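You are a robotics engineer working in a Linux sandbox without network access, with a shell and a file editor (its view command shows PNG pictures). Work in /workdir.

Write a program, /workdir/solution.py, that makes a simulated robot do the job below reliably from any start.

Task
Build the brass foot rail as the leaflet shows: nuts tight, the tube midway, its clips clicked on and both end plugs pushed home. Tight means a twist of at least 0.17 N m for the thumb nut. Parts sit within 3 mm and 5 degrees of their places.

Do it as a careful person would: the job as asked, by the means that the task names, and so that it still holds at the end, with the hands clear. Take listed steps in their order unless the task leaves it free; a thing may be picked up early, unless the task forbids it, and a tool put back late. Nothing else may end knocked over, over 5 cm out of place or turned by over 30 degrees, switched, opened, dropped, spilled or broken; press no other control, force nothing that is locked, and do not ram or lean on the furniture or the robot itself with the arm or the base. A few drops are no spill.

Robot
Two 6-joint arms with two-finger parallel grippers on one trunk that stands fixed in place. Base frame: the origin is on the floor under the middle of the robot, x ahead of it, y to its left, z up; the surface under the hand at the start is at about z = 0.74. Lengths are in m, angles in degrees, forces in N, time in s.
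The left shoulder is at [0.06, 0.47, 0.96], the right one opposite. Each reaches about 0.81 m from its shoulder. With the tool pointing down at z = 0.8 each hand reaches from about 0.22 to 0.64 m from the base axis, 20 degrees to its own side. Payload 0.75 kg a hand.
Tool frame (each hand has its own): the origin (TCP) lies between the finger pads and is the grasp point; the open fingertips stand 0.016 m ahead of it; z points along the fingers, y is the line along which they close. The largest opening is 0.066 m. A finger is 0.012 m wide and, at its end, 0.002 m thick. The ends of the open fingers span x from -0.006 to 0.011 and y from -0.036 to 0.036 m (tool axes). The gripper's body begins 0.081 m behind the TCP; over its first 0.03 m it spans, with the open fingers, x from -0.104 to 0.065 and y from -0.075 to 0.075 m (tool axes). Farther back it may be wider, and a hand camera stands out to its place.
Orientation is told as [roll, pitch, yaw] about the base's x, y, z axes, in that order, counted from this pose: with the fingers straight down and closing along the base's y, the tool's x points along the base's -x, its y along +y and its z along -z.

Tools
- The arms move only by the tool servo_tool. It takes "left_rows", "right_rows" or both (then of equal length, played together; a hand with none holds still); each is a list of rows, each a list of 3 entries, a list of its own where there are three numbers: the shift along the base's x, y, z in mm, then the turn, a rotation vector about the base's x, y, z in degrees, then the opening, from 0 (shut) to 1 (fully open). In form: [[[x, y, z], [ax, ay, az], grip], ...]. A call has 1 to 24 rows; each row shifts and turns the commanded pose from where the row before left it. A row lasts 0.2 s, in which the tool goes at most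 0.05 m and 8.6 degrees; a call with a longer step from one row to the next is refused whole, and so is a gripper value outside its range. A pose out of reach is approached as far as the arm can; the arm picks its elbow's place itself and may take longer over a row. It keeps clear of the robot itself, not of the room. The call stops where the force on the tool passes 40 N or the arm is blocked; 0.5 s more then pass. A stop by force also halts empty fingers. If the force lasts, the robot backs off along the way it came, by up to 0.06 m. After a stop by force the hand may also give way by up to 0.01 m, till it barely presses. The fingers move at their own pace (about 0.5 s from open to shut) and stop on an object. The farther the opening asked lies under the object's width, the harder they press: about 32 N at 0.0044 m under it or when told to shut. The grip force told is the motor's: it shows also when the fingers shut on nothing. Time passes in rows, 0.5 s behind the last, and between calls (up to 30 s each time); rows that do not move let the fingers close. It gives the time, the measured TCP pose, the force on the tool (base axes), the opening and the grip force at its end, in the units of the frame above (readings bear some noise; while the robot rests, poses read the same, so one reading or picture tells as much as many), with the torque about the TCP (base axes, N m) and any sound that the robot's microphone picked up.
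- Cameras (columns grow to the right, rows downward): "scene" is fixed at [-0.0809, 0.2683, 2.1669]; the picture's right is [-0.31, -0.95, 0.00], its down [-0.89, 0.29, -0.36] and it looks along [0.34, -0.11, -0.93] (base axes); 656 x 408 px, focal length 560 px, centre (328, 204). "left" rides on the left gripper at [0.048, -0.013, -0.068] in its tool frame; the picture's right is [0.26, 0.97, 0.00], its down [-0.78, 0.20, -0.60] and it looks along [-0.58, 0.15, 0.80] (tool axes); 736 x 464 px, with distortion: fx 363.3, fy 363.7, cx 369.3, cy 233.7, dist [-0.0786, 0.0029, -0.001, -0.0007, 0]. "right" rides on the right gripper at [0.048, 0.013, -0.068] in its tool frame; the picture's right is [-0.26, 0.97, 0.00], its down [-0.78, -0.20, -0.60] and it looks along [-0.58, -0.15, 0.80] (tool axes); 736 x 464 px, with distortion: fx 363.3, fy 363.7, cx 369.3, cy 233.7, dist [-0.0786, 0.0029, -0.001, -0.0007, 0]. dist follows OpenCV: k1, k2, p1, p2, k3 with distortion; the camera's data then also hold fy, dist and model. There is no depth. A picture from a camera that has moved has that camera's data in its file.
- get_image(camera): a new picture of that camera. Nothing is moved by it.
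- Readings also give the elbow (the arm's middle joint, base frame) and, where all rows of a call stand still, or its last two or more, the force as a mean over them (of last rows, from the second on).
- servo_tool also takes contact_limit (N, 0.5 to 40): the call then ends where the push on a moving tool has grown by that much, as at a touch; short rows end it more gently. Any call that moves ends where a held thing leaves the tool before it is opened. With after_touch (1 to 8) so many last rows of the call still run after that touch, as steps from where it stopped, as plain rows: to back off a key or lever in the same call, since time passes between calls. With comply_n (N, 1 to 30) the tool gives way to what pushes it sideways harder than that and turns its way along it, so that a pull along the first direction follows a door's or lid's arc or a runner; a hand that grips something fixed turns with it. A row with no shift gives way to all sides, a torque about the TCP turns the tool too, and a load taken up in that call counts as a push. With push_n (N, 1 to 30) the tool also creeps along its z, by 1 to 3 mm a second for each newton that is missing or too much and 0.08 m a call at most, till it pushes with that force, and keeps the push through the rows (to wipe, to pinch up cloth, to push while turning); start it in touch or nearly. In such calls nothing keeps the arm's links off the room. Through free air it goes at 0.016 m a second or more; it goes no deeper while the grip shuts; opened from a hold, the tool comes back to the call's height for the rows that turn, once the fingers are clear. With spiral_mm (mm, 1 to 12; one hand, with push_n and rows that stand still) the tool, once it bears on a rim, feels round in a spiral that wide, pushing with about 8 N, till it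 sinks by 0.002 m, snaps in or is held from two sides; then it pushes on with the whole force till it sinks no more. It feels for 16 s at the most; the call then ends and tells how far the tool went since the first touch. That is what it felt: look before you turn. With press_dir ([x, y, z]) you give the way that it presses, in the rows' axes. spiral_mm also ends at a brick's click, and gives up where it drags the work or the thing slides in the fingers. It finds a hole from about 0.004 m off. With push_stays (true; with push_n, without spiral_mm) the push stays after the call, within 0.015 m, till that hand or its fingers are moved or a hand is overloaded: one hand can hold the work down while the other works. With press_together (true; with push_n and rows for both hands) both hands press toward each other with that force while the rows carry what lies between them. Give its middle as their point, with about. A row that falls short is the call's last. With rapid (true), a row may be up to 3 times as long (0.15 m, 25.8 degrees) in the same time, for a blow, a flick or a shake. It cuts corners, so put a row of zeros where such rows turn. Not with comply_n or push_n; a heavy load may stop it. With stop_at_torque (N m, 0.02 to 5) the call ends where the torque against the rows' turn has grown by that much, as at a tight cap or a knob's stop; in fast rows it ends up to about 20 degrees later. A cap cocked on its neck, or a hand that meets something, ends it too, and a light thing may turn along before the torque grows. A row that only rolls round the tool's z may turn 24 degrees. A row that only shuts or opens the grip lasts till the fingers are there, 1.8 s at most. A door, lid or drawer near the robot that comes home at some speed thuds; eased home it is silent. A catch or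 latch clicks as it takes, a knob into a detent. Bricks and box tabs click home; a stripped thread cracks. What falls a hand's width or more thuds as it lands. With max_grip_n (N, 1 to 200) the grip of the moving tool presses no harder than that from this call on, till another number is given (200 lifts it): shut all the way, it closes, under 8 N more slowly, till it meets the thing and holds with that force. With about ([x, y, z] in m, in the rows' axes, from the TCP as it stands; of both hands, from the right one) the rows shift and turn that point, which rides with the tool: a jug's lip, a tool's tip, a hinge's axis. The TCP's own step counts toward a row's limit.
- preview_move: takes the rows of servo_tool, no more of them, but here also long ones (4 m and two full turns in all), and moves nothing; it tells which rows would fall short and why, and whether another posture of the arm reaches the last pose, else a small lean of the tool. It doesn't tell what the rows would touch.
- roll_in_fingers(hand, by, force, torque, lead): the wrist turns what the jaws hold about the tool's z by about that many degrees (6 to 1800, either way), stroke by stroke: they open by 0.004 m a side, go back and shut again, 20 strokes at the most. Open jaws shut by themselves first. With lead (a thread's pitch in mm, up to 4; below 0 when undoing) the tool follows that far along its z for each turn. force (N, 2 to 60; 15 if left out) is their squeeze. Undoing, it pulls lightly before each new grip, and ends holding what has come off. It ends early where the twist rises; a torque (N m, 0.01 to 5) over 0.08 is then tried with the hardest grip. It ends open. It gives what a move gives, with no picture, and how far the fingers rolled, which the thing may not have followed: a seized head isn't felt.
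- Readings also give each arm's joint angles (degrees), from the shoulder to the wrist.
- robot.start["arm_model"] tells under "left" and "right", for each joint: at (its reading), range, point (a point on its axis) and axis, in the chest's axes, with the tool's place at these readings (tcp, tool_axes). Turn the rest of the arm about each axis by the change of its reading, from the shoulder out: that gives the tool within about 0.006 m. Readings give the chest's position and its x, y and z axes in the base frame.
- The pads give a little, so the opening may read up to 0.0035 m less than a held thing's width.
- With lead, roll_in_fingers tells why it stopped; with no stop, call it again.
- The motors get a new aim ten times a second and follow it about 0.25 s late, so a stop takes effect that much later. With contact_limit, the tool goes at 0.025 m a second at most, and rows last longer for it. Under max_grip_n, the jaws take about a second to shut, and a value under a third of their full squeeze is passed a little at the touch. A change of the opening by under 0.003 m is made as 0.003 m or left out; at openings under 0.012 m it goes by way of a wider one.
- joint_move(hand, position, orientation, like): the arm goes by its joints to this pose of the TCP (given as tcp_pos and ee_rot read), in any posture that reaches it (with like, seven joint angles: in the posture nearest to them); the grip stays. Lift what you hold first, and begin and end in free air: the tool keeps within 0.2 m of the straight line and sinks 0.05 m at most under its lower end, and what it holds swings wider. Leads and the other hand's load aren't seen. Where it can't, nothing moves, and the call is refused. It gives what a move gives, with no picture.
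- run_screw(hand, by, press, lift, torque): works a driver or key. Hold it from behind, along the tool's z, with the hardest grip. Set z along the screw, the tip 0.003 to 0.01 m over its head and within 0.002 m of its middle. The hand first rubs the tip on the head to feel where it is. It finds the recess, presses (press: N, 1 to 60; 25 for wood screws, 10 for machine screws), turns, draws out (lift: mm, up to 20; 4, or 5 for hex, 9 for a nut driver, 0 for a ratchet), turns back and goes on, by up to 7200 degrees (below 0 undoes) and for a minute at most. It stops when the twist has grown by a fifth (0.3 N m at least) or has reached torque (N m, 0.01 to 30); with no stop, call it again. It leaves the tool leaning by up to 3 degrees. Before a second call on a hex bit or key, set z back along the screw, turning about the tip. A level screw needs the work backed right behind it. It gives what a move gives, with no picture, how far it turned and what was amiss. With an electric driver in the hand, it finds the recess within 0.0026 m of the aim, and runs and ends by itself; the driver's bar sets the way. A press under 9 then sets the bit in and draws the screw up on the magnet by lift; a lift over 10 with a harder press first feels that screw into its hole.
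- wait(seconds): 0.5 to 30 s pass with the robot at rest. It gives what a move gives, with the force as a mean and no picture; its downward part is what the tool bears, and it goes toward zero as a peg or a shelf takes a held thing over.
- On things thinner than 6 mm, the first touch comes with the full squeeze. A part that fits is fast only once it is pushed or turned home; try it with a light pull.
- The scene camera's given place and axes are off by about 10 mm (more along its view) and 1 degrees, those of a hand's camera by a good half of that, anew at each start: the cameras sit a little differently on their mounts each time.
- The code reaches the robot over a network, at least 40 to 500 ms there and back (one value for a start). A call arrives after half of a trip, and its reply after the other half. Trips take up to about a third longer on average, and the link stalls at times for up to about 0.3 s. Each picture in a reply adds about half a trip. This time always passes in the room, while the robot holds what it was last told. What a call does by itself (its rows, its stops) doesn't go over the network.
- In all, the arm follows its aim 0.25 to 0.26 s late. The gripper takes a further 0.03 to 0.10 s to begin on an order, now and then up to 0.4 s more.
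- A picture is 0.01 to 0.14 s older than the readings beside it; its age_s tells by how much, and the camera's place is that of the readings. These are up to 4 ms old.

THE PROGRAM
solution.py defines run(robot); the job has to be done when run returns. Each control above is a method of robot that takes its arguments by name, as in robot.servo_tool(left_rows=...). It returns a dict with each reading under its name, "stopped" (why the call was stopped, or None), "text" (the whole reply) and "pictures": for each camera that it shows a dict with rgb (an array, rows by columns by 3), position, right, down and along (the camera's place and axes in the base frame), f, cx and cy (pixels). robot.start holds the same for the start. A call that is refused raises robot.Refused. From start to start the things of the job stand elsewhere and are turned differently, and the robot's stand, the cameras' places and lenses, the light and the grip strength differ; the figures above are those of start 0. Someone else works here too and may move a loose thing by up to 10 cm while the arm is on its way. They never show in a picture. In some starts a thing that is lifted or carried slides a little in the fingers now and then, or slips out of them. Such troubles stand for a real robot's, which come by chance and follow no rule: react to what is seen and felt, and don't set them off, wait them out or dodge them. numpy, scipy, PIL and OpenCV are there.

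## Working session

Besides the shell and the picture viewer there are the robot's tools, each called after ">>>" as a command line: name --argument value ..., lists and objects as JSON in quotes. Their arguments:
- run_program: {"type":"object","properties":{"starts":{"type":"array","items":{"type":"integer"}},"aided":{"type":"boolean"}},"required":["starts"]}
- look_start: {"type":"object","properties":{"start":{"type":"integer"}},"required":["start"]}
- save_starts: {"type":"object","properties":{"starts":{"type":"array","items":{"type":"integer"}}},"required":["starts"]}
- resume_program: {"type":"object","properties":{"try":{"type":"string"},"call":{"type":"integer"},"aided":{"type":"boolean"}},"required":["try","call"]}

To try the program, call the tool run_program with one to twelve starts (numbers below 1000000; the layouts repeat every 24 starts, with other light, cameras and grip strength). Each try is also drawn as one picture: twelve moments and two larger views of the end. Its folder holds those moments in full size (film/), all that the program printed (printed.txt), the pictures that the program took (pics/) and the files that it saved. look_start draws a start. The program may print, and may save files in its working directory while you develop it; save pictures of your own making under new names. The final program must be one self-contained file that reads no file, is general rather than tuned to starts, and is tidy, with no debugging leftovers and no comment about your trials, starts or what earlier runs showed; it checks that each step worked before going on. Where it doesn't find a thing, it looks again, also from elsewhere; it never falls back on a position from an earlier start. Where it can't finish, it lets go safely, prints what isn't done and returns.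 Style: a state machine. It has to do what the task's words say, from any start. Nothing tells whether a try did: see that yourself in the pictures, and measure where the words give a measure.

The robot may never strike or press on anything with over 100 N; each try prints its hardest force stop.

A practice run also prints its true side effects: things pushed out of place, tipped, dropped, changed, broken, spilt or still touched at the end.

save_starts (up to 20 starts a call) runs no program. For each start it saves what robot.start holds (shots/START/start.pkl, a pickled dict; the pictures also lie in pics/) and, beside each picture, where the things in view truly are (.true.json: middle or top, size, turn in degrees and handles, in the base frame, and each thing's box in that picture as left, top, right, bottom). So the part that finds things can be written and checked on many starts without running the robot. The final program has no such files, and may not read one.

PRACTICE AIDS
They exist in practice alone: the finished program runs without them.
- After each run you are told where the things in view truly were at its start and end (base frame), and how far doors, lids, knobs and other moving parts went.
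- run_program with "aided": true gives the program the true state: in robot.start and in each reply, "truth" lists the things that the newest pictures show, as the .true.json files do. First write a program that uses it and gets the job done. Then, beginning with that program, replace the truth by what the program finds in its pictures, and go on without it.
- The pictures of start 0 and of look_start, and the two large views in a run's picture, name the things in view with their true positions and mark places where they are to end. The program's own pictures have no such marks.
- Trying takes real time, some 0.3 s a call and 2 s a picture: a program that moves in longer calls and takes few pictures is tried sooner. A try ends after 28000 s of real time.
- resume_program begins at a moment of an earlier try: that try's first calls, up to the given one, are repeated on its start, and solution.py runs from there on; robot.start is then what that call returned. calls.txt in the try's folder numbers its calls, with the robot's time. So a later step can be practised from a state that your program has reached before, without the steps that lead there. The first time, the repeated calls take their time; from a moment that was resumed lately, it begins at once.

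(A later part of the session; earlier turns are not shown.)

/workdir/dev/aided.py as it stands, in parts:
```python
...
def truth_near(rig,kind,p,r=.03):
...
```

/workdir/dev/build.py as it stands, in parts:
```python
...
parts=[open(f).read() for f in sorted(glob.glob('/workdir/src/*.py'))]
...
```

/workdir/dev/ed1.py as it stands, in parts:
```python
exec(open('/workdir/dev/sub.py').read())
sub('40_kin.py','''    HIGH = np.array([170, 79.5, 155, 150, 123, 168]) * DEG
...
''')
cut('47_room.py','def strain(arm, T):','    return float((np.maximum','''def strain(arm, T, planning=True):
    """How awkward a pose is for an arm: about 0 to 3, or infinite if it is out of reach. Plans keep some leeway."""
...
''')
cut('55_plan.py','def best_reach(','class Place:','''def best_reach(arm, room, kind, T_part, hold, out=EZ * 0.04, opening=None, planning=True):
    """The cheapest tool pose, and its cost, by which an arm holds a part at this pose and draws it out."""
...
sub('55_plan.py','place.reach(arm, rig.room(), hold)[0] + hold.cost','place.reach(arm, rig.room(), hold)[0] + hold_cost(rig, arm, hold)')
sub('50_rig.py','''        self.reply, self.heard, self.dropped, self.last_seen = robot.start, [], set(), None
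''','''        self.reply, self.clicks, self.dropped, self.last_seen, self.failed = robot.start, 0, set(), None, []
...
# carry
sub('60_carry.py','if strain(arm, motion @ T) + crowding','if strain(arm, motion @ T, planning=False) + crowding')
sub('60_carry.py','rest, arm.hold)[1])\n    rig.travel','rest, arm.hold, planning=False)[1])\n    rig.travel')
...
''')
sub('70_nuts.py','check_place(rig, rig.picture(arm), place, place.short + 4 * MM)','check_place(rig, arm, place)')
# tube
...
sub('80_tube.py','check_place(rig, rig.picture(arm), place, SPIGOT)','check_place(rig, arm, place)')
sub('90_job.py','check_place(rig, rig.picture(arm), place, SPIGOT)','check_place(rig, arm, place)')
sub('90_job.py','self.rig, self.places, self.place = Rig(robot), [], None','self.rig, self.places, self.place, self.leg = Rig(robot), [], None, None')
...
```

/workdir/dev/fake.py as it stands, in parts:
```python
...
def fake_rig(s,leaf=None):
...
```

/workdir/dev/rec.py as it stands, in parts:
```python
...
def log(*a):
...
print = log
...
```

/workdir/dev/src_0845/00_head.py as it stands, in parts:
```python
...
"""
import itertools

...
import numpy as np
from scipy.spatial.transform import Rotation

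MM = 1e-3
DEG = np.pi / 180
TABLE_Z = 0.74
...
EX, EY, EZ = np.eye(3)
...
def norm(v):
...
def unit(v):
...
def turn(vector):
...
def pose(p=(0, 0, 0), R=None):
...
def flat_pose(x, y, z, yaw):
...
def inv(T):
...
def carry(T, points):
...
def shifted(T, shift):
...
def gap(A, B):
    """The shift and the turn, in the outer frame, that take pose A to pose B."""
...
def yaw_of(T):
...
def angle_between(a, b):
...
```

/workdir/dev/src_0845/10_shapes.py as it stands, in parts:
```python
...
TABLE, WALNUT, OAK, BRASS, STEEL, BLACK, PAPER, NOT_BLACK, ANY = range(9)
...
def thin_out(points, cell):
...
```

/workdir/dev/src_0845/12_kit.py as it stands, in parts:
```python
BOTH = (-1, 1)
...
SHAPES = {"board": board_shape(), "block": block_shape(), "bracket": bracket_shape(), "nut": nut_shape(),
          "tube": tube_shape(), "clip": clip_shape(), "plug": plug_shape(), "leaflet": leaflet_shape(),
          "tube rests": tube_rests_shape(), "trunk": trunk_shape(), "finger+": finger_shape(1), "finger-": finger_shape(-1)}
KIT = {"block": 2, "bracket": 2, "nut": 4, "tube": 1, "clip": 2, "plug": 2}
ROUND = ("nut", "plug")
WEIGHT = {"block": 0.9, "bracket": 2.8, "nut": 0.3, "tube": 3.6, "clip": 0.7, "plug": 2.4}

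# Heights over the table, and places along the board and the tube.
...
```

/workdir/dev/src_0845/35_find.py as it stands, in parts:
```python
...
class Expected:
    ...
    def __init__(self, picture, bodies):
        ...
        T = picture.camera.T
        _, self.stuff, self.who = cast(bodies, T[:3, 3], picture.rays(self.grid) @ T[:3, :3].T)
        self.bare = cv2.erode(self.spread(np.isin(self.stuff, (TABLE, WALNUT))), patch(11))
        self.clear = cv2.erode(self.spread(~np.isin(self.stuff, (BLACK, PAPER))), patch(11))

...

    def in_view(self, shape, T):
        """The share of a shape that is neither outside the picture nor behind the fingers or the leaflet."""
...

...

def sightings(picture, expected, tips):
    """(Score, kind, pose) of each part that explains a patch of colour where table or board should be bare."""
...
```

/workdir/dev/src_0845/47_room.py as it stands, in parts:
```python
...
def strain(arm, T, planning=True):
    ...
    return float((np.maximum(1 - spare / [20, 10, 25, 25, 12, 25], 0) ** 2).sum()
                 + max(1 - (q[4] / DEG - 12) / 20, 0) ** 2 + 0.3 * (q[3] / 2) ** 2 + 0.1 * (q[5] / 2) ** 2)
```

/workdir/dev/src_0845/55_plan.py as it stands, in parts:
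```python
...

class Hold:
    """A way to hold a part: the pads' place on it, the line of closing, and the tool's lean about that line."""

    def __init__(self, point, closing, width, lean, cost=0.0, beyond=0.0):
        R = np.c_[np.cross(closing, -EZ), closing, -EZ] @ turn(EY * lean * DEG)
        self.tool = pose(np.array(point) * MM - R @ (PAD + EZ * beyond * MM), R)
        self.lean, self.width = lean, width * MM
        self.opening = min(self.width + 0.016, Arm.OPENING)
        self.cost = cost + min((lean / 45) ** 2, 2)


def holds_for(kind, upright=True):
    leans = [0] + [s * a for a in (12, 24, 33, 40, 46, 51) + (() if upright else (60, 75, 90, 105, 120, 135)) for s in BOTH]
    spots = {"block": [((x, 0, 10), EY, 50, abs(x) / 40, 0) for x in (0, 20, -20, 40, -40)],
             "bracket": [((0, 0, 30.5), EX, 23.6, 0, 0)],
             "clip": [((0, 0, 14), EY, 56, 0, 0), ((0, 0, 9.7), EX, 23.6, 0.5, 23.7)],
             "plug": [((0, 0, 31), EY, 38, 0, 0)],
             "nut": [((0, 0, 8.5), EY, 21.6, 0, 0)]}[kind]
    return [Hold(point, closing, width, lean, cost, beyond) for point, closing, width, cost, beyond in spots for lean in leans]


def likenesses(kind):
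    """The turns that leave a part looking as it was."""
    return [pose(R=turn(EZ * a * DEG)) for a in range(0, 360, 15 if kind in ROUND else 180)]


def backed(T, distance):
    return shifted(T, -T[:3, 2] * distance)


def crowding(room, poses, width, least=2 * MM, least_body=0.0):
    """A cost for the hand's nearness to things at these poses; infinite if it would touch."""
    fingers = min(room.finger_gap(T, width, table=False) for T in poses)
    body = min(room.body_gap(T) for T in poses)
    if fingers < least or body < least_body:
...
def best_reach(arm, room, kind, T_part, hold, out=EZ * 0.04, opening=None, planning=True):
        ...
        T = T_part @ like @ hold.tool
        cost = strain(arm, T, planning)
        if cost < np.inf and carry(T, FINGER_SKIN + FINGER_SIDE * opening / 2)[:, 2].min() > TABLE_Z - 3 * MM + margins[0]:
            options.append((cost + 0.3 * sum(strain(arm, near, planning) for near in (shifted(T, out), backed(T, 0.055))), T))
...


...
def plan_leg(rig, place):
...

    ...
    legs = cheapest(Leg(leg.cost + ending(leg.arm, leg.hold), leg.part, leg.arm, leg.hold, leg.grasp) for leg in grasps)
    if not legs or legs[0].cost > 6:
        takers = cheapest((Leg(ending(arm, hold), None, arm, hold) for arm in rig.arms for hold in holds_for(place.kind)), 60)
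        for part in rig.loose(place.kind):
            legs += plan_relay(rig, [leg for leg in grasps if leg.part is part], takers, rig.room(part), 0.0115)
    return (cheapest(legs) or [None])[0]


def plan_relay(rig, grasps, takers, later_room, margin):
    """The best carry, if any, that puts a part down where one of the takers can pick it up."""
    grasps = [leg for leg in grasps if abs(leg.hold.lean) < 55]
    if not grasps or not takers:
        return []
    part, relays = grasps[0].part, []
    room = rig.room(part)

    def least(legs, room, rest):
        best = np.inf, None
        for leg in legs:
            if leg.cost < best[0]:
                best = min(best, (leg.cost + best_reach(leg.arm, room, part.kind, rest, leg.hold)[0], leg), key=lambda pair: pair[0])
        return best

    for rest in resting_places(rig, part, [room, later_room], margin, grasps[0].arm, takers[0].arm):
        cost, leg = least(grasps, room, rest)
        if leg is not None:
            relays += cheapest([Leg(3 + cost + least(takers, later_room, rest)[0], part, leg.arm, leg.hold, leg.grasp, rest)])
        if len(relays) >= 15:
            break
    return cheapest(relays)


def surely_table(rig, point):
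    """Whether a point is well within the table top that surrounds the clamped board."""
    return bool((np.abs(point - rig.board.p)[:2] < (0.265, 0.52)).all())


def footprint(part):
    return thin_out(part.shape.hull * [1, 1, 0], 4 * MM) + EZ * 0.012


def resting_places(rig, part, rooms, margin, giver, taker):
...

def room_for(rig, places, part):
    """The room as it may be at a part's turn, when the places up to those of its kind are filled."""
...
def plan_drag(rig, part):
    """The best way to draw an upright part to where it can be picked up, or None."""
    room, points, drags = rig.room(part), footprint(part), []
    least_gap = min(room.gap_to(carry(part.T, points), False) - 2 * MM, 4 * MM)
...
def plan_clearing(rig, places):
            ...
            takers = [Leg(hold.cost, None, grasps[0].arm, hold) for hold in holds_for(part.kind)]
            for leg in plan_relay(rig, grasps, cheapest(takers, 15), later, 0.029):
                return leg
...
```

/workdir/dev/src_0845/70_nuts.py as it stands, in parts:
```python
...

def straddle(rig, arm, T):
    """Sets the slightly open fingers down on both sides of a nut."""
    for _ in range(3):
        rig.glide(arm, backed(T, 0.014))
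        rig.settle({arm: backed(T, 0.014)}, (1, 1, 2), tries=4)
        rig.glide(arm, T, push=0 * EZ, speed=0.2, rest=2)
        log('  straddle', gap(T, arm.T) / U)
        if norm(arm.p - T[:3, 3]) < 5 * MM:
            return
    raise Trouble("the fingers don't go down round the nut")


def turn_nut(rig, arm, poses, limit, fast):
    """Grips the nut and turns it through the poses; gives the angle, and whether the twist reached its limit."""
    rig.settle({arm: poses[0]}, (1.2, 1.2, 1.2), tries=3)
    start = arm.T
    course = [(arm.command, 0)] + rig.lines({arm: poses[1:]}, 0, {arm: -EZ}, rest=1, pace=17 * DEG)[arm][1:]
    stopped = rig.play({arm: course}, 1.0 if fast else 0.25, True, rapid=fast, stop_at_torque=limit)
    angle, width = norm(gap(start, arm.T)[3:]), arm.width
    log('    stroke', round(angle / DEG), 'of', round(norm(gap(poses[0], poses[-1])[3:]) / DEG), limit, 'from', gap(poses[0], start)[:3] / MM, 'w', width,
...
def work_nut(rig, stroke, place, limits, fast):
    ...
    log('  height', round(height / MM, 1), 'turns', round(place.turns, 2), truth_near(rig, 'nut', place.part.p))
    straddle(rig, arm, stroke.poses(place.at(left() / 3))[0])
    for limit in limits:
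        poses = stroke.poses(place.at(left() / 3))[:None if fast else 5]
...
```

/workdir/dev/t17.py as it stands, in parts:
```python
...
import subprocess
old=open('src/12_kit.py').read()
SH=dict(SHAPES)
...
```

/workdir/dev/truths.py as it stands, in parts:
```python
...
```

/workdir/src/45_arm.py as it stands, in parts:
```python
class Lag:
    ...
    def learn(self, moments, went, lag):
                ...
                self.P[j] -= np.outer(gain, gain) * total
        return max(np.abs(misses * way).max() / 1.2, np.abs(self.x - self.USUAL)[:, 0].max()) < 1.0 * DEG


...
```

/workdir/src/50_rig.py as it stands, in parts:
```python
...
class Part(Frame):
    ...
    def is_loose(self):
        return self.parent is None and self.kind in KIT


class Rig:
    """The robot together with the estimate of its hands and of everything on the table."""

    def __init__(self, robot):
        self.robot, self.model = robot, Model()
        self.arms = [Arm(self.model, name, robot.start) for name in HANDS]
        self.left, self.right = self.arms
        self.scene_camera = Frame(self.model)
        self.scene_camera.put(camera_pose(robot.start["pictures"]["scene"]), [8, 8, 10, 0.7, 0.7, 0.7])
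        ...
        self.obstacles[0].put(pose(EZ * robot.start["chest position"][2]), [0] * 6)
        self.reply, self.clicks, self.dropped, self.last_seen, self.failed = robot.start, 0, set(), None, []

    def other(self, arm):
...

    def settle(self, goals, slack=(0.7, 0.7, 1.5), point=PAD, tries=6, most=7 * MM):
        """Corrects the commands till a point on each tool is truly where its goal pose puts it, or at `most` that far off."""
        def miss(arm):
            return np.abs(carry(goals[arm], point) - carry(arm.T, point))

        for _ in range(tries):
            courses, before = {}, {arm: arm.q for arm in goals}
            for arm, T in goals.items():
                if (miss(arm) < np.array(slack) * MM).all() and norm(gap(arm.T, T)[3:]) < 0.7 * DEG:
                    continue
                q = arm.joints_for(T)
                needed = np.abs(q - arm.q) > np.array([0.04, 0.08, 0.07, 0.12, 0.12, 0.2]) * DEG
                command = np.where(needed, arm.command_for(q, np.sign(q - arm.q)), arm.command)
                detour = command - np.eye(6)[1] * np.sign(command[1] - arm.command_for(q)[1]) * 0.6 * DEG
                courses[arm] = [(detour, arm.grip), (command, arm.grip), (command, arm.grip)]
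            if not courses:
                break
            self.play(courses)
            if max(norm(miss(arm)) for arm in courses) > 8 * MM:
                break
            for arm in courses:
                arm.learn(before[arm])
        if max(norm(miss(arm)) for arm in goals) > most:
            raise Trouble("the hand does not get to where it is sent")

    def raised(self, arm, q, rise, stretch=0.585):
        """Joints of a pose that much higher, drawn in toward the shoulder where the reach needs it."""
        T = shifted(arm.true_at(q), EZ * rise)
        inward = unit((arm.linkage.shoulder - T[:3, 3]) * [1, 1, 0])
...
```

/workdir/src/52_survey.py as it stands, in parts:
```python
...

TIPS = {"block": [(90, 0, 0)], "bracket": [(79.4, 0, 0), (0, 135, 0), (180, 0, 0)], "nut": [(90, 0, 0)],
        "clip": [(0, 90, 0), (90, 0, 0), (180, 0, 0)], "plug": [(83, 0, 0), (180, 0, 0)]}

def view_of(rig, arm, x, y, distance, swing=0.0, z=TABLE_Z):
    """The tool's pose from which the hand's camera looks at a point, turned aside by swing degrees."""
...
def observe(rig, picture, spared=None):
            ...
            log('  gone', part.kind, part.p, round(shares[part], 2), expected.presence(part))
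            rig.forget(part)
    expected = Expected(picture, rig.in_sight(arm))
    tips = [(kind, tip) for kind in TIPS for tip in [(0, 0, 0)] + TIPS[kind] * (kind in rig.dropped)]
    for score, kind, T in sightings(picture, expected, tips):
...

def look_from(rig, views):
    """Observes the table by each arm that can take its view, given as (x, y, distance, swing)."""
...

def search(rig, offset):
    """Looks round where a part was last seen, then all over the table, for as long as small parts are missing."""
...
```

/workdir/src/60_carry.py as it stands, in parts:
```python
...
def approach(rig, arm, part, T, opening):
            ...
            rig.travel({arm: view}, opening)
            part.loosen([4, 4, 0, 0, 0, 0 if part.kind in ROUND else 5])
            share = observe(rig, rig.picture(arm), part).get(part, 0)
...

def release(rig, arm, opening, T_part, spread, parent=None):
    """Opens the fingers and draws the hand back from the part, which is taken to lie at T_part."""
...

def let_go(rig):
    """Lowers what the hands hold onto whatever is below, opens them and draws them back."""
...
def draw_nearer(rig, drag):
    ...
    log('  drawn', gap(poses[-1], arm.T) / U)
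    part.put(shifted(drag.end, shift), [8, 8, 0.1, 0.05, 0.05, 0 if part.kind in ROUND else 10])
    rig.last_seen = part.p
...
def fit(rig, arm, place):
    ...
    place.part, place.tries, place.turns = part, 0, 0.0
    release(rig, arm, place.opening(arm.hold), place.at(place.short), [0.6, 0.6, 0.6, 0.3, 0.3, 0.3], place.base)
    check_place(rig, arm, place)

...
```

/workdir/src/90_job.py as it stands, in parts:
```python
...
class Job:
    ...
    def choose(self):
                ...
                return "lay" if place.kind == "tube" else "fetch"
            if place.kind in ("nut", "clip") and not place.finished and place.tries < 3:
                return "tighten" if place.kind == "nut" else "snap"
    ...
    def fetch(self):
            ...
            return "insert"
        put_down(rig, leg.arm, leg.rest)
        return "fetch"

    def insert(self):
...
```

```bash
cd /workdir; cp -r src dev/src_1000; cat > /tmp/ed2.py <<'EOF'
exec(open('/workdir/dev/sub.py').read())
# ---- settling near full stretch
cut('50_rig.py','    def settle(self','    def raised(','''    def settle(self, goals, slack=(0.7, 0.7, 1.5), point=PAD, tries=6, most=7 * MM):
        """Corrects the commands till a point on each tool is truly where its goal pose puts it; gives what is left."""
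        def miss(arm):
            return np.abs(carry(goals[arm], point) - carry(arm.T, point))

        for attempt in range(tries + 4):
            courses, before = {}, {arm: arm.q for arm in goals}
            for arm, T in goals.items():
                there = (miss(arm) < np.array(slack) * MM).all() and norm(gap(arm.T, T)[3:]) < 0.7 * DEG
                if there or attempt >= tries and norm(miss(arm)) < 3.5 * MM:
                    continue
                q = arm.joints_for(T)
                needed = np.abs(q - arm.q) > np.array([0.04, 0.08, 0.07, 0.12, 0.12, 0.2]) * DEG
                command = np.where(needed, arm.command_for(q, np.sign(q - arm.q)), arm.command)
                detour = command - np.eye(6)[1] * np.sign(command[1] - arm.command_for(q)[1]) * 0.6 * DEG
                courses[arm] = [(detour, arm.grip), (command, arm.grip), (command, arm.grip)]
            if not courses:
                break
            self.play(courses)
            for arm in courses:
                if norm(miss(arm)) < 8 * MM:
                    arm.learn(before[arm])
        left = max(norm(miss(arm)) for arm in goals)
        if left > most:
            raise Trouble("the hand does not get to where it is sent")
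        return left

''')
sub('45_arm.py','''        return max(np.abs(misses * way).max() / 1.2, np.abs(self.x - self.USUAL)[:, 0].max()) < 1.0 * DEG
''','''        return np.abs(misses * way).max() < 2.5 * DEG and np.abs(self.x - self.USUAL)[:, 0].max() < 1.4 * DEG
''')
sub('47_room.py','''                 + max(1 - (q[4] / DEG - 12) / 20, 0) ** 2''','''                 + 2 * max(1 - max(spare[2], 0) / 8, 0) ** 2 + max(1 - (q[4] / DEG - 12) / 20, 0) ** 2''')
cut('70_nuts.py','def straddle(','    start = arm.T','''def straddle(rig, arm, T):
    """Sets the slightly open fingers down on both sides of a nut, or corrects them where they stand there."""
    for _ in range(5):
        if not arm.adrift and norm(arm.p - T[:3, 3]) < 8 * MM and rig.settle({arm: T}, (1.6, 1.6, 2), tries=2, most=np.inf) < 3.5 * MM:
            return
        if arm.adrift:
            rig.glide(arm, backed(T, 0.03), push=0 * EZ)
            rig.anchor(arm)
        rig.glide(arm, backed(T, 0.014))
        if rig.settle({arm: backed(T, 0.014)}, (1, 1, 2), tries=4, most=np.inf) < 5 * MM:
            rig.glide(arm, T, push=0 * EZ, speed=0.2, rest=2)
        log('  straddle', gap(T, arm.T) / U)
    raise Trouble("the fingers don't go down round the nut")


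def turn_nut(rig, arm, poses, limit, fast):
    """Grips the nut and turns it through the poses; gives the angle, and whether the twist reached its limit."""
    straddle(rig, arm, poses[0])
''')
sub('70_nuts.py','''    straddle(rig, arm, stroke.poses(place.at(left() / 3))[0])
''','')
sub('90_job.py','place.tries < 3','place.tries < 5')

# ---- fallen parts
sub('12_kit.py','''ROUND = ("nut", "plug")
''','''ROUND = ("nut", "plug")
TWO_FACED = ("nut", "block")
''')
sub('50_rig.py','''        return self.parent is None and self.kind in KIT
''','''        return self.parent is None and self.kind in KIT

    def lay(self, T, shift, yaw):
        """Takes the part to lie on the table at about this pose; the spreads are in mm and degrees."""
        self.put(T, [0, 0, 0.1, 0.05, 0.05, 0] if T[2, 2] > 0.9999 else [0, 0, 3, 5, 5, 0])
        self.stir(shift, yaw)

    def stir(self, shift, yaw):
        """Allows for the part's having been pushed over the table."""
        self.loosen([shift, shift, 0, 0, 0, 0 if self.kind in ROUND and self.T[2, 2] > 0.9 else yaw])
''')
sub('50_rig.py','''        self.reply, self.clicks, self.dropped, self.last_seen, self.failed = robot.start, 0, set(), None, []
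''','''        self.reply, self.clicks, self.last_seen = robot.start, 0, None
        self.dropped, self.failed, self.phantoms = set(), [], []
''')
sub('60_carry.py','part.loosen([4, 4, 0, 0, 0, 0 if part.kind in ROUND else 5])','part.stir(4, 5)')
sub('60_carry.py','''        rig.forget(part)
        raise Trouble(f"the {part.kind} is not where it was")
''','''        rig.phantoms.append(before)
        rig.forget(part)
        raise Trouble(f"the {part.kind} is not where it was")
''')
sub('60_carry.py','part.put(shifted(drag.end, shift), [8, 8, 0.1, 0.05, 0.05, 0 if part.kind in ROUND else 10])','part.lay(shifted(drag.end, shift), 8, 10)')
cut('60_carry.py','def release(','def let_go(','''def release(rig, arm, opening):
    """Opens the fingers and draws the hand back from its part."""
    rig.last_seen, arm.held, arm.weight = arm.held.p, None, 0.0
    rig.set_grip(opening, arm)
    rig.glide(arm, backed(arm.T, 0.055), rest=2)


def put_down(rig, arm, rest):
    """Sets the held part down. One that is not set upright may tip, and has to be looked for."""
    part = arm.held
    turn_frame(arm, rest, best_reach(arm, rig.room(), part.kind, rest, arm.hold, planning=False)[1])
    rig.travel({arm: shifted(tool_for(arm, rest), EZ * 0.03)})
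    picture = rig.picture(arm)
    if see_hold(rig, picture):
        observe(rig, picture)
    else:
        rig.dropped.add(part.kind)
    if rig.room().gap_to(footprint(part, rest), table=False) < 2 * MM:
        raise Trouble(f"the spot for the {part.kind} is not free")
    rig.glide(arm, shifted(tool_for(arm, rest), EZ * 0.008))
    arm.weight = 0.0
    rig.glide(arm, tool_for(arm, rest), push=-1.5 * EZ, speed=0.15)
    log('  put down', gap(rest, part.T) / U)
    part.merit = 0.3
    part.lay(flat_pose(*part.p[:2], rest[2, 3], yaw_of(part.T)), 3, 3)
    release(rig, arm, arm.hold.opening)
    if rest[2, 2] < 0.99:
        rig.lose(part)


def put_aside(rig, arm):
    """Sets a held part down on a free spot, upright if that can be done."""
    part, room = arm.held, rig.room()
    for margin, tip in [(0.025, UPRIGHT), (0.01, UPRIGHT)] + [(0.035, tip) for tip in LEANS[part.kind] + TIPS[part.kind]]:
        legs = (Leg(best_reach(arm, room, part.kind, rest, arm.hold, planning=False)[0], part, arm, arm.hold, rest=rest)
                for rest in resting_places(rig, part, [room], margin, arm, arm, tip))
        for leg in cheapest(itertools.islice((leg for leg in legs if leg.cost < np.inf), 40)):
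            return put_down(rig, arm, leg.rest)
    raise Trouble(f"there is no spot for the {part.kind}")


''')
sub('60_carry.py','''    release(rig, arm, place.opening(arm.hold), place.at(place.short), [0.6, 0.6, 0.6, 0.3, 0.3, 0.3], place.base)
''','''    part.put(inv(place.base.T) @ place.at(place.short), [0.6, 0.6, 0.6, 0.3, 0.3, 0.3], place.base)
    release(rig, arm, place.opening(arm.hold))
''')
cut('52_survey.py','TIPS = {','def view_of','''# Turns, in degrees, by which a part may lie tipped over, and those from which it falls back upright.
UPRIGHT = (0, 0, 0)
TIPS = {"block": [(90, 0, 0)], "bracket": [(79.4, 0, 0), (0, 135, 0), (180, 0, 0)], "nut": [(90, 0, 0)],
        "clip": [(0, 90, 0), (90, 0, 0), (180, 0, 0)], "plug": [(83, 0, 0), (180, 0, 0)]}
LEANS = {"block": [(50, 0, 0)], "bracket": [(30, 0, 0), (0, 40, 0)], "nut": [(42, 0, 0)], "clip": [(40, 0, 0)], "plug": []}


''')
cut('52_survey.py','''    tips = [(kind, tip) for kind in TIPS''','def look_from','''    tips = [(kind, tip) for kind in TIPS for tip in [UPRIGHT] + TIPS[kind] * (kind in rig.dropped)]
    props = [body for body in rig.parts + rig.obstacles if body.kind == "tube rests" or body is rig.board or body.is_loose or body.kind in ("block", "bracket")]
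    for score, kind, T in sightings(picture, expected, tips, "nut" in fallen(rig)):
        in_view = expected.in_view(SHAPES[kind], T)
        score += 0.1 * (kind in missing(rig))
        refuted = sum(norm(T[:3, 3] - phantom[:3, 3]) < 0.015 for phantom in rig.phantoms) > 1
        if score > (0.5 if kind in fallen(rig) else 0.6) and in_view > 0.4 and score + in_view > 1.2 and not refuted:
            log('  sighted', kind, round(score, 2), T[:3, 3] * 1e3, T[2, :3])
            adopt(rig, picture, kind, [T] + (propped(picture, props, SHAPES[kind], T) if kind in fallen(rig) else []))
    return shares


def adopt(rig, picture, kind, poses):
    """Adds a new part at that of some poses which is free and which the picture's edges bear out best, if any."""
    model, room, shape = rig.model, Room(rig.parts), SHAPES[kind]
    core = np.concatenate([np.linspace(middle - half / 2, middle + half / 2, 5) for middle, half, _ in shape.solids])
    part = Part(model, kind)
    rig.parts.append(part)
    x, P, best = model.x, model.P, (0.4, None, model.x, model.P)
    for T in poses:
        if room.gap_to(carry(T, core), False) > -MM:
            model.x, model.P = x.copy(), P.copy()
            part.lay(T, 8, 8)
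            best = max(best, (rig.measure(picture, [part], 0.4)[part], T, model.x, model.P), key=lambda trial: trial[0])
    share, part.base, model.x, model.P = best
    part.merit = share - 0.4
    if part.base is None:
        rig.forget(part)
    else: log('  new', kind, round(share, 2), part.p * 1e3, part.T[2, :3], truth_near(rig, kind, part.p, .06))


''')
sub('52_survey.py','''def search(rig, offset):''','''def fallen(rig):
    return rig.dropped.intersection(missing(rig))


def search(rig, offset):''')
sub('35_find.py','''        _, self.stuff, self.who = cast(bodies, T[:3, 3], picture.rays(self.grid) @ T[:3, :3].T)
        self.bare = cv2.erode(self.spread(np.isin(self.stuff, (TABLE, WALNUT))), patch(11))
''','''        rays = picture.rays(self.grid) @ T[:3, :3].T
        depth, self.stuff, self.who = cast(bodies, T[:3, 3], rays)
        self.level = self.spread(T[2, 3] + rays[:, 2] * depth - TABLE_Z)
        self.bare = self.showing(TABLE, WALNUT)
''')
sub('35_find.py','''    def in_view(self, shape, T):''','''    def showing(self, *materials):
        return cv2.erode(self.spread(np.isin(self.stuff, materials)), patch(11))

    def in_view(self, shape, T):''')
cut('35_find.py','def sightings(',None,'''def sightings(picture, expected, tips, on_parts):
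    """(Score, kind, pose) of each part that explains a patch of colour on the bare table or board; steel also on_parts."""
    colours = picture.material * np.float32(1 / 255)
    found = []
    for materials in ((OAK, BRASS), (STEEL,)):
        ground = expected.showing(TABLE, WALNUT, OAK, BRASS) if on_parts and STEEL in materials else expected.bare
        seen = ground * (1 - 0.7 * picture.shadow * expected.spread(expected.stuff != WALNUT))
        mask = (colours[list(materials)].max(0) * ground > 0.5).astype(np.uint8)
        mask = cv2.morphologyEx(cv2.morphologyEx(mask, cv2.MORPH_CLOSE, patch(3)), cv2.MORPH_OPEN, patch(5))
        _, labels, stats, middles = cv2.connectedComponentsWithStats(mask)
        for label in range(1, len(stats)):
            (*_, width, height, area), middle = stats[label], middles[label]
            level = np.percentile(expected.level[labels == label], 20)
            rise = min((0, BOARD_TOP, PLATE_Z), key=lambda z: abs(z - level))
            area *= (norm(on_plane(picture, [middle], TABLE_Z + rise + 0.015)[0] - picture.camera.p) / picture.focal[0]) ** 2
            options = []
            for kind, tip in tips:
                shape = SHAPES[kind]
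                sides = np.sort(shape.high - shape.low)
                if shape.material in materials and 0.25 * sides[0] * sides[2] < area < 8 * sides[1] * sides[2]:
                    yaws = np.arange(0, 360 if any(tip) else 1 if kind in ROUND else 180, min(20, 0.7 / shape.radius))
                    score, T = match_shape(picture, shape, lying(kind, tip, rise), yaws * DEG, middle, max(width, height) / 3,
                                           colours[shape.material], seen)
                    options.append((score - 0.03 * any(tip), kind, T))
            found += sorted(options, key=lambda option: -option[0])[:2]
    return sorted(found, key=lambda option: -option[0])


def let_down(props, shape, T):
    """The pose in which a shape comes to rest on the table and the props, when let down from over pose T."""
    middle = carry(T, shape.middle)
    steps = np.arange(-shape.radius, shape.radius, 3 * MM)
    spots = np.array([(x, y, 0) for x in steps for y in steps])
    under = shape.cast(carry(inv(T), middle - EZ * 2), unit(spots + EZ * 2) @ T[:3, :3])[0] - np.linalg.norm(spots + EZ * 2, axis=1)
    spots, under = spots[under < np.inf], under[under < np.inf]
    over = np.linalg.norm(spots - EZ * 2, axis=1) - cast(props, middle + EZ * 2, unit(spots - EZ * 2))[0]
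    if np.ptp(over) < MM:
        return shifted(T, EZ * (over - under).max())
    rise, along_x, along_y = linprog([1, 0, 0], -np.c_[np.ones(len(spots)), spots[:, :2]], under - over,
                                     bounds=[(None, None), (-0.6, 0.6), (-0.6, 0.6)]).x
    return pose(middle + EZ * rise, turn(np.arctan([along_y, -along_x, 0]))) @ pose(-middle) @ T


def propped(picture, props, shape, T):
    """Poses that look much like T in a picture, but in which a shape leans or lies on the props."""
    poses, middle = [], carry(T, shape.middle)
    ray = picture.camera.p - middle
    for rise in (0, 0.015, 0.03, 0.045):
        rest = let_down(props, shape, shifted(T, ray * rise / ray[2]))
        rest = shifted(rest, middle + ray * (carry(rest, shape.middle) - middle)[2] / ray[2] - carry(rest, shape.middle))
        if all(np.abs(carry(rest, shape.corners) - carry(other, shape.corners)).max() > 6 * MM for other in poses + [T]):
            poses.append(rest)
    return poses
''')
sub('00_head.py','from scipy.spatial','from scipy.optimize import linprog\nfrom scipy.spatial')
cut('55_plan.py','class Hold:','def backed(','''class Hold:
    """A way to hold a part: the pads' place on it, the line of closing, and the tool's lean about that line."""

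    def __init__(self, point, closing, width, lean, cost=0.0, beyond=0.0):
        ahead = -EY if closing[2] else -EZ
        R = np.c_[np.cross(closing, ahead), closing, ahead] @ turn(EY * lean * DEG)
        self.tool = pose(np.array(point) * MM - R @ (PAD + EZ * beyond * MM), R)
        self.lean, self.width = lean, width * MM
        self.opening = min(self.width + 0.016, Arm.OPENING)
        self.cost = cost + min((lean / 45) ** 2, 2)


def holds_for(kind, upright=True):
    leans = [0] + [s * a for a in (12, 24, 33, 40, 46, 51, *(() if upright else range(60, 181, 15))) for s in BOTH]
    spots = {"block": [((x, 0, 10), EY, 50, abs(x) / 40, 0) for x in (0, 20, -20, 40, -40)],
             "bracket": [((0, 0, 30.5), EX, 23.6, 0, 0)],
             "clip": [((0, 0, 14), EY, 56, 0, 0), ((0, 0, 9.7), EX, 23.6, 0.5, 23.7)],
             "plug": [((0, 0, 31), EY, 38, 0, 0)],
             "nut": [((0, 0, 8.5), EY, 21.6, 0, 0)]}[kind]
    if not upright:
        spots += {"block": [((x, 0, 9), EZ, 18, 2 + abs(x) / 40, -15) for x in (0, 30, -30)],
                  "bracket": [((x, 0, 2.4), EY, 40, 3, 0) for x in (35, -35)],
                  "nut": [((0, 0, 6), EZ, 12, 3, -3)]}.get(kind, [])
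    return [Hold(point, closing, width, lean, cost, beyond) for point, closing, width, cost, beyond in spots for lean in leans]


@functools.lru_cache
def likenesses(kind):
    """The turns that leave a part looking as it was."""
    flips = [np.eye(4)] + [pose(EZ * SHAPES[kind].high[2], turn(EX * np.pi))] * (kind in TWO_FACED)
    return [pose(R=turn(EZ * a * DEG)) @ flip for a in range(0, 360, 15 if kind in ROUND else 180) for flip in flips]


''')
sub('00_head.py','import itertools','import functools\nimport itertools')
sub('55_plan.py','''        cost = strain(arm, T, planning)
        if cost < np.inf and carry''','''        cost = strain(arm, T, planning) if T[2, 2] < 0.5 else np.inf
        if cost < np.inf and carry''')
cut('55_plan.py','''    if not legs or legs[0].cost > 6:''','def surely_table','''    if not legs or legs[0].cost > 6:
        takers = cheapest((Leg(ending(arm, hold), None, arm, hold) for arm in rig.arms for hold in holds_for(place.kind)), 60)
        for part in rig.loose(place.kind):
            steep = [leg for leg in grasps if leg.part is part and abs(leg.hold.lean) < 55]
            legs += plan_relay(rig, steep, takers, rig.room(part), 0.0115)
    for part in () if cheapest(legs) else rig.loose(place.kind):
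        legs += plan_turning(rig, [leg for leg in grasps if leg.part is part])
    return (cheapest(legs) or [None])[0]


def plan_relay(rig, grasps, takers, later_room, margin, tip=UPRIGHT):
    """The best carry, if any, that puts a part down, tipped as given, where one of the takers can pick it up."""
    if not grasps or not takers:
        return []
    part, relays = grasps[0].part, []
    room = rig.room(part)

    def least(legs, room, rest):
        best = np.inf, None
        for leg in legs:
            if leg.cost < best[0]:
                best = min(best, (leg.cost + best_reach(leg.arm, room, part.kind, rest, leg.hold)[0], leg), key=lambda pair: pair[0])
        return best

    for rest in resting_places(rig, part, [room, later_room], margin, grasps[0].arm, takers[0].arm, tip):
        cost, leg = least(grasps, room, rest)
        if leg is not None:
            relays += cheapest([Leg(3 + cost + least(takers, later_room, rest)[0], part, leg.arm, leg.hold, leg.grasp, rest)])
        if len(relays) >= 15:
            break
    return cheapest(relays)


def plan_turning(rig, grasps):
    """A carry, if any, that lets a fallen part drop upright on a free spot, or at least lays it there nearer to upright."""
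    if not grasps:
        return []
    part, arm = grasps[0].part, grasps[0].arm
    grasps = [leg for leg in grasps if leg.arm is arm]
    for tip in LEANS[part.kind] + TIPS[part.kind]:
        takers = grasps if tip in LEANS[part.kind] or norm(tip) > 90 else [Leg(hold.cost, None, arm, hold) for hold in holds_for(part.kind)]
        R = turn(np.array(tip) * DEG)
        level = [leg for leg in grasps if min((R @ like[:3, :3] @ leg.hold.tool[:3, 2])[2] for like in likenesses(part.kind)) < -0.55]
        legs = plan_relay(rig, level, takers, rig.room(part), 0.03, tip)
        if legs:
            return legs
    return []


''')
cut('55_plan.py','def footprint(','def room_for','''def footprint(part, T):
    """Points under a part at pose T, a little over what it lies on."""
    points = carry(T, part.shape.hull)
    points[:, 2] = points[:, 2].min() + 0.012
    return thin_out(points, 4 * MM)


def resting_places(rig, part, rooms, margin, giver, taker, tip=UPRIGHT):
    """Free poses on the table or the board's middle, those first that both arms reach best."""
    spots = [np.array([x, y, TABLE_Z]) for x in rig.board.p[0] + np.arange(-0.26, 0.1, 0.0125) for y in np.arange(-0.48, 0.49, 0.03)]
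    spots = [spot for spot in spots if surely_table(rig, spot)]
    spots += [] if any(tip) else [carry(rig.board.T, (0, y, BOARD_TOP)) for y in (-0.02, 0.02)]

    def awkwardness(spot):
        far = [norm((spot - arm.linkage.shoulder)[:2]) for arm in (giver, taker)]
        return sum(((d - 0.45) / 0.15) ** 2 for d in far) + 0.2 * norm(spot - part.p)

    stance = lying(part.kind, tip, -TABLE_Z)
    points, count = footprint(part, stance), 0
    for spot in sorted(spots, key=awkwardness):
        for yaw in range(0, 360 if any(tip) else 1 if part.kind in ROUND else 180, 30):
            T = flat_pose(*spot, yaw * DEG)
            if all(room.gap_to(carry(T, points), table=False) > margin for room in rooms):
                count += 1
                yield T @ stance
        if count > 250:
            return


''')
sub('55_plan.py','rig.room(part), footprint(part), []','rig.room(part), footprint(part, np.eye(4)), []')
sub('55_plan.py','for leg in plan_relay(rig, grasps, cheapest(takers, 15), later, 0.029):','for leg in plan_relay(rig, [leg for leg in grasps if abs(leg.hold.lean) < 55], cheapest(takers, 15), later, 0.029):')
sub('90_job.py','''        put_down(rig, leg.arm, leg.rest)
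        return "fetch"
''','''        put_down(rig, leg.arm, leg.rest)
        return "fetch" if leg.part in rig.parts else "find_parts"
''')
EOF
python3 /tmp/ed2.py && python3 dev/build.py && python3 dev/lint.py | grep -v "unused local"; cat dev/t30.py; cat dev/t32.py; cat dev/e16.py
```

```text
undefined STATE in begin
unused globals ['_time']
unknown attrs {'reshape'}
exec(open('/workdir/dev/fake.py').read())
for s in map(int,sys.argv[1:]):
    rig=fake_rig(s); out=f'{s:2d} ({rig.board.p[0]:.2f},{rig.board.p[1]:+.2f})'; t0=time.time(); places=lay_out(rig)
    for i in range(8):
        m=plan_clearing(rig,places)
        if m is None: break
        if isinstance(m,Drag): out+=f' [DRAG {m.part.kind} {((m.end[:2,3]-m.part.p[:2])*1e3).round()} {m.cost:.1f}]'; m.part.put(m.end,[0]*6)
        else: out+=f' [MOVE {m.part.kind} {m.hold.lean}/{m.cost-3:.1f}]'; m.part.put(m.rest,[0]*6)
    for place in places:
        if place.kind=='tube': part=rig.loose('tube')[0]
        else:
            out+=' '+place.kind[:2]+':'
            for i in range(4):
                leg=plan_leg(rig,place)
                if leg is None: out+='NONE'; part=(rig.loose(place.kind)+[None])[0]; break
                out+=f'{leg.arm.name[0]}{leg.hold.lean}/{leg.cost:.0f}'; part=leg.part
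                if leg.rest is None: break
                out+='>'; part.put(leg.rest,[0]*6)
        if part: part.put(place.home,[0]*6,rig.board); place.part=part
    print(out,f't{time.time()-t0:.0f}',flush=True)
exec(open('/workdir/dev/fake.py').read())
for s in map(int,sys.argv[1:]):
    rig=fake_rig(s); out=f'{s:2d} ({rig.board.p[0]:.2f},{rig.board.p[1]:+.2f})'; places=lay_out(rig)
    for place in places[:8]:
        part=rig.loose(place.kind)[0]; part.put(place.home,[0]*6,rig.board); place.part=part
        if place.kind=='nut':
            st=plan_stroke(rig,part,place.at()); out+=f'  {st.arm.name[0]} lean {st.hold.lean} span {(st.last-st.first)/DEG:.0f} c{st.cost:.1f}'
    print(out,flush=True)
CAP=720
def run(robot):
    job,state=begin(robot)
    state=drive(job,state,lambda j,s:s=='find_parts')
    x,y=job.rig.board.p[:2]
    if not (abs(x-.51)<.025 and abs(y-.07)<.025):
        for p in job.places_of('nut'): job.places.remove(p)
    drive(job,state); job.report()
```

```bash
cd /workdir; export OMP_NUM_THREADS=1; cat > dev/t40.py <<'EOF'
# t40.py seed n: planner coverage for fallen parts
exec(open('/workdir/dev/fake.py').read())
import collections
rng=np.random.default_rng(int(sys.argv[1])); cases=[(k,t) for k in TIPS for t in TIPS[k]]+[('nut',(90,0,0)),('clip',(0,90,0)),('plug',(83,0,0)),('block',UPRIGHT),('bracket',UPRIGHT)]
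for n in range(int(sys.argv[2])):
    s=rng.integers(24); kind,tip=cases[n%len(cases)]; rig=fake_rig(s); places=lay_out(rig); t0=time.time()
    target=[p for p in places if p.kind==kind]; target=target[rng.integers(len(target))]
    for place in places[:places.index(target)]:
        part=rig.loose(place.kind)[0]; part.put(place.home,[0]*6,rig.board); place.part=part
    loose=rig.loose(kind); part=min(loose,key=lambda p:norm(p.p-target.at()[:3,3]))
    for p in loose:
        if p is not part: rig.forget(p)
    room=rig.room(part); a,b=part.p,target.at()[:3,3]
    for _ in range(200):
        xy=a+(b-a)*rng.uniform(.1,1)+rng.normal(0,.025,3); T=flat_pose(xy[0],xy[1],0,rng.uniform(0,6.3))@lying(kind,tip)
        T=let_down([q for q in rig.parts+rig.obstacles if q is not part and q.kind not in('leaflet','trunk')],part.shape,T)
        tilt=angle_between(T[2,:3],lying(kind,tip)[2,:3])/DEG
        if (2<tilt<25 if tip==UPRIGHT else tilt<1 and carry(T,part.shape.corners)[:,2].min()<TABLE_Z+.025): break
    part.put(T,[0]*6); out=f'{s:2d} {kind} {tip} at {(part.p-rig.board.p).round(3)} tilt {tilt:.0f}: '
    for i in range(5):
        leg=plan_leg(rig,target)
        if leg is None: out+='NONE grasps %d'%len(grasps_of(rig,part,rig.room(part))); break
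        out+=f'{leg.arm.name[0]}{leg.hold.lean}w{leg.hold.width/MM:.0f}/{leg.cost:.0f}'
        if leg.rest is None: break
        t=np.arccos(leg.rest[2,2])/DEG; out+=f'>[{t:.0f}]'
        part.put(leg.rest if t>60 else flat_pose(*leg.rest[:2,3],TABLE_Z,yaw_of(leg.rest)) if t>1 else leg.rest,[0]*6)
    else: out+=' LOOP'
    print(out,f't{time.time()-t0:.0f}',flush=True)
EOF
(timeout 550 python3 dev/t40.py 1 45 > /tmp/a1.txt 2>&1 & timeout 550 python3 dev/t40.py 2 45 > /tmp/a2.txt 2>&1; wait); cat /tmp/a1.txt /tmp/a2.txt | sort -k2,5 | cut -c1-150
```

```text
 4 block (0, 0, 0) at [-0.06  0.17  0.02] tilt 15: l24w50/4 t0
 4 block (0, 0, 0) at [-0.06  0.21  0.02] tilt 16: l0w50/5>[0]r-24w50/2 t5
 8 block (0, 0, 0) at [-0.07  0.09  0.02] tilt 13: l0w50/8>[0]r0w50/4 t7
 8 block (0, 0, 0) at [-0.1   0.26  0.01] tilt 14: l40w50/6 t5
12 block (0, 0, 0) at [0.02 0.15 0.04] tilt 16: NONE grasps 18 t1
13 block (0, 0, 0) at [0.01 0.13 0.04] tilt 17: NONE grasps 53 t5
 9 block (90, 0, 0) at [-0.01 -0.11  0.04] tilt 0: NONE grasps 31 t13
11 block (90, 0, 0) at [0.01 0.12 0.04] tilt 0: NONE grasps 23 t11
16 block (90, 0, 0) at [-0.04  0.13  0.04] tilt 0: NONE grasps 45 t14
20 block (90, 0, 0) at [-0.01 -0.04  0.04] tilt 0: NONE grasps 45 t12
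20 block (90, 0, 0) at [-0.12  0.08  0.03] tilt 0: NONE grasps 0 t1
22 block (90, 0, 0) at [-0.04  0.2   0.04] tilt 0: NONE grasps 33 t14
 4 bracket (0, 0, 0) at [-0.12 -0.13  0.05] tilt 3: r0w24/3>[0]l-12w24/0 t2
 6 bracket (0, 0, 0) at [ 0.01 -0.13  0.05] tilt 10: NONE grasps 8 t9
11 bracket (0, 0, 0) at [-0.07 -0.25  0.01] tilt 12: r0w24/3>[0]l0w24/0 t1
14 bracket (0, 0, 0) at [-0.07 -0.07  0.03] tilt 21: l0w24/0 t0
21 bracket (0, 0, 0) at [ 0.02 -0.24  0.02] tilt 19: r-12w24/1 t0
23 bracket (0, 0, 0) at [-0.12 -0.18  0.04] tilt 13: r-12w24/1 t0
 1 bracket (0, 135, 0) at [ 0.11 -0.11  0.05] tilt 0: NONE grasps 14 t7
 2 bracket (0, 135, 0) at [-0.04 -0.31  0.05] tilt 0: NONE grasps 32 t11
 8 bracket (0, 135, 0) at [-0.02  0.    0.07] tilt 0: NONE grasps 18 t7
12 bracket (0, 135, 0) at [-0.09 -0.25  0.05] tilt 0: NONE grasps 35 t15
18 bracket (0, 135, 0) at [ 0.09 -0.27  0.05] tilt 0: NONE grasps 23 t11
23 bracket (0, 135, 0) at [-0.11 -0.08  0.05] tilt 0: NONE grasps 13 t8
 3 bracket (180, 0, 0) at [ 0.04 -0.34  0.05] tilt 0: NONE grasps 20 t7
 4 bracket (180, 0, 0) at [-0.04 -0.09  0.07] tilt 0: NONE grasps 14 t7
 7 bracket (180, 0, 0) at [-0.03 -0.01  0.07] tilt 0: NONE grasps 19 t11
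12 bracket (180, 0, 0) at [-0.01  0.01  0.07] tilt 0: NONE grasps 25 t8
18 bracket (180, 0, 0) at [-0.09 -0.28  0.05] tilt 0: NONE grasps 25 t9
19 bracket (180, 0, 0) at [-0.1  -0.24  0.05] tilt 0: NONE grasps 27 t9
 6 bracket (79.4, 0, 0) at [-0.    0.04  0.04] tilt 0: r33w24/4>[0]l-12w24/0 t1
 8 bracket (79.4, 0, 0) at [ 0.04 -0.28  0.02] tilt 0: NONE grasps 7 t7
 8 bracket (79.4, 0, 0) at [-0.03  0.07  0.04] tilt 0: l40w24/2 t0
13 bracket (79.4, 0, 0) at [-0.09 -0.25  0.02] tilt 0: r33w24/4>[0]l-12w24/0 t4
17 bracket (79.4, 0, 0) at [-0.04 -0.31  0.02] tilt 0: r-40w24/2 t0
23 bracket (79.4, 0, 0) at [-0.1  -0.14  0.02] tilt 0: NONE grasps 1 t8
 0 clip (0, 90, 0) at [0.   0.32 0.01] tilt 0: l40w56/2 t0
 1 clip (0, 90, 0) at [-0.11  0.09  0.01] tilt 0: NONE grasps 8 t5
 2 clip (0, 90, 0) at [0.12 0.38 0.01] tilt 0: l40w56/3 t0
 3 clip (0, 90, 0) at [-0.1   0.18  0.01] tilt 0: NONE grasps 7 t5
 5 clip (0, 90, 0) at [0.1  0.19 0.01] tilt 0: NONE grasps 1 t3
 6 clip (0, 90, 0) at [0.02 0.34 0.01] tilt 0: l40w56/2 t0
12 clip (0, 90, 0) at [0.06 0.27 0.01] tilt 0: NONE grasps 0 t0
15 clip (0, 90, 0) at [-0.07  0.42  0.01] tilt 0: l40w56/2 t0
16 clip (0, 90, 0) at [-0.03 -0.07  0.03] tilt 0: l33w56/6>[0]r24w56/1 t1
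19 clip (0, 90, 0) at [-0.05  0.37  0.01] tilt 0: l51w56/4 t0
19 clip (0, 90, 0) at [-0.07  0.1   0.03] tilt 0: NONE grasps 5 t5
23 clip (0, 90, 0) at [-0.05  0.26  0.01] tilt 0: NONE grasps 6 t6
 0 clip (180, 0, 0) at [0.08 0.3  0.03] tilt 0: NONE grasps 13 t5
 1 clip (180, 0, 0) at [-0.08  0.31  0.03] tilt 0: NONE grasps 18 t7
 2 clip (180, 0, 0) at [0.14 0.37 0.03] tilt 0: NONE grasps 11 t6
13 clip (180, 0, 0) at [-0.13  0.09  0.03] tilt 0: NONE grasps 12 t5
14 clip (180, 0, 0) at [0.1  0.29 0.03] tilt 0: NONE grasps 14 t4
19 clip (180, 0, 0) at [-0.09  0.39  0.03] tilt 0: NONE grasps 13 t5
 8 clip (90, 0, 0) at [-0.03  0.26  0.03] tilt 0: NONE grasps 7 t8
 8 clip (90, 0, 0) at [-0.05  0.34  0.03] tilt 0: l-51w24/6>[0]l0w56/1 t1
17 clip (90, 0, 0) at [-0.13  0.02  0.03] tilt 0: NONE grasps 12 t3
18 clip (90, 0, 0) at [-0.06  0.33  0.03] tilt 0: NONE grasps 11 t7
18 clip (90, 0, 0) at [-0.1   0.4   0.03] tilt 0: l33w24/6>[0]l33w56/2 t1
22 clip (90, 0, 0) at [0.03 0.33 0.03] tilt 0: NONE grasps 10 t8
 3 nut (90, 0, 0) at [-0.07 -0.07  0.01] tilt 0: NONE grasps 0 t2
 5 nut (90, 0, 0) at [-0.05  0.01  0.03] tilt 0: l46w22/6 t2
 6 nut (90, 0, 0) at [-0.05  0.09  0.03] tilt 0: l46w22/4 t2
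 6 nut (90, 0, 0) at [0.03 0.08 0.03] tilt 0: NONE grasps 0 t2
 9 nut (90, 0, 0) at [-0.05  0.02  0.03] tilt 0: l46w22/4 t3
10 nut (90, 0, 0) at [-0.04 -0.2   0.03] tilt 0: r60w22/5 t1
11 nut (90, 0, 0) at [0.09 0.12 0.01] tilt 0: NONE grasps 32 t31
12 nut (90, 0, 0) at [-0.12 -0.06  0.01] tilt 0: r-75w22/5 t2
15 nut (90, 0, 0) at [-0.09 -0.08  0.01] tilt 0: r-60w22/7 t22
15 nut (90, 0, 0) at [-0.1  -0.02  0.01] tilt 0: l-60w22/5 t2
18 nut (90, 0, 0) at [-0.04  0.1   0.03] tilt 0: NONE grasps 0 t4
23 nut (90, 0, 0) at [ 0.03 -0.04  0.03] tilt 0: NONE grasps 0 t3
 1 plug (180, 0, 0) at [ 0.06 -0.25  0.04] tilt 0: NONE grasps 8 t6
11 plug (180, 0, 0) at [ 0.04 -0.32  0.04] tilt 0: NONE grasps 8 t6
13 plug (180, 0, 0) at [ 0.08 -0.27  0.04] tilt 0: NONE grasps 6 t6
17 plug (180, 0, 0) at [ 0.16 -0.25  0.04] tilt 0: NONE grasps 4 t6
22 plug (180, 0, 0) at [ 0.07 -0.26  0.04] tilt 0: NONE grasps 8 t6
23 plug (180, 0, 0) at [ 0.07 -0.27  0.04] tilt 0: NONE grasps 8 t6
 0 plug (83, 0, 0) at [ 0.02 -0.35  0.01] tilt 0: r-40w38/4>[0]l0w38/0 t2
 0 plug (83, 0, 0) at [-0.01 -0.3   0.01] tilt 0: r-40w38/2 t1
 5 plug (83, 0, 0) at [-0.09 -0.23  0.01] tilt 0: r33w38/4>[0]l0w38/0 t2
 6 plug (83, 0, 0) at [-0.06 -0.31  0.01] tilt 0: r33w38/5>[0]l-12w38/1 t2
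 7 plug (83, 0, 0) at [ 0.06 -0.28  0.01] tilt 0: r33w38/2 t0
 8 plug (83, 0, 0) at [ 0.06 -0.34  0.01] tilt 0: NONE grasps 9 t5
14 plug (83, 0, 0) at [ 0.09 -0.26  0.01] tilt 0: NONE grasps 4 t6
14 plug (83, 0, 0) at [ 0.1  -0.18  0.01] tilt 0: NONE grasps 0 t0
15 plug (83, 0, 0) at [ 0.01 -0.27  0.01] tilt 0: r33w38/4>[0]l-12w38/0 t2
19 plug (83, 0, 0) at [ 0.   -0.34  0.01] tilt 0: r33w38/5>[0]l-12w38/1 t1
20 plug (83, 0, 0) at [-0.04 -0.3   0.01] tilt 0: r33w38/2 t0
21 plug (83, 0, 0) at [ 0.09 -0.13  0.01] tilt 0: NONE grasps 0 t0
```

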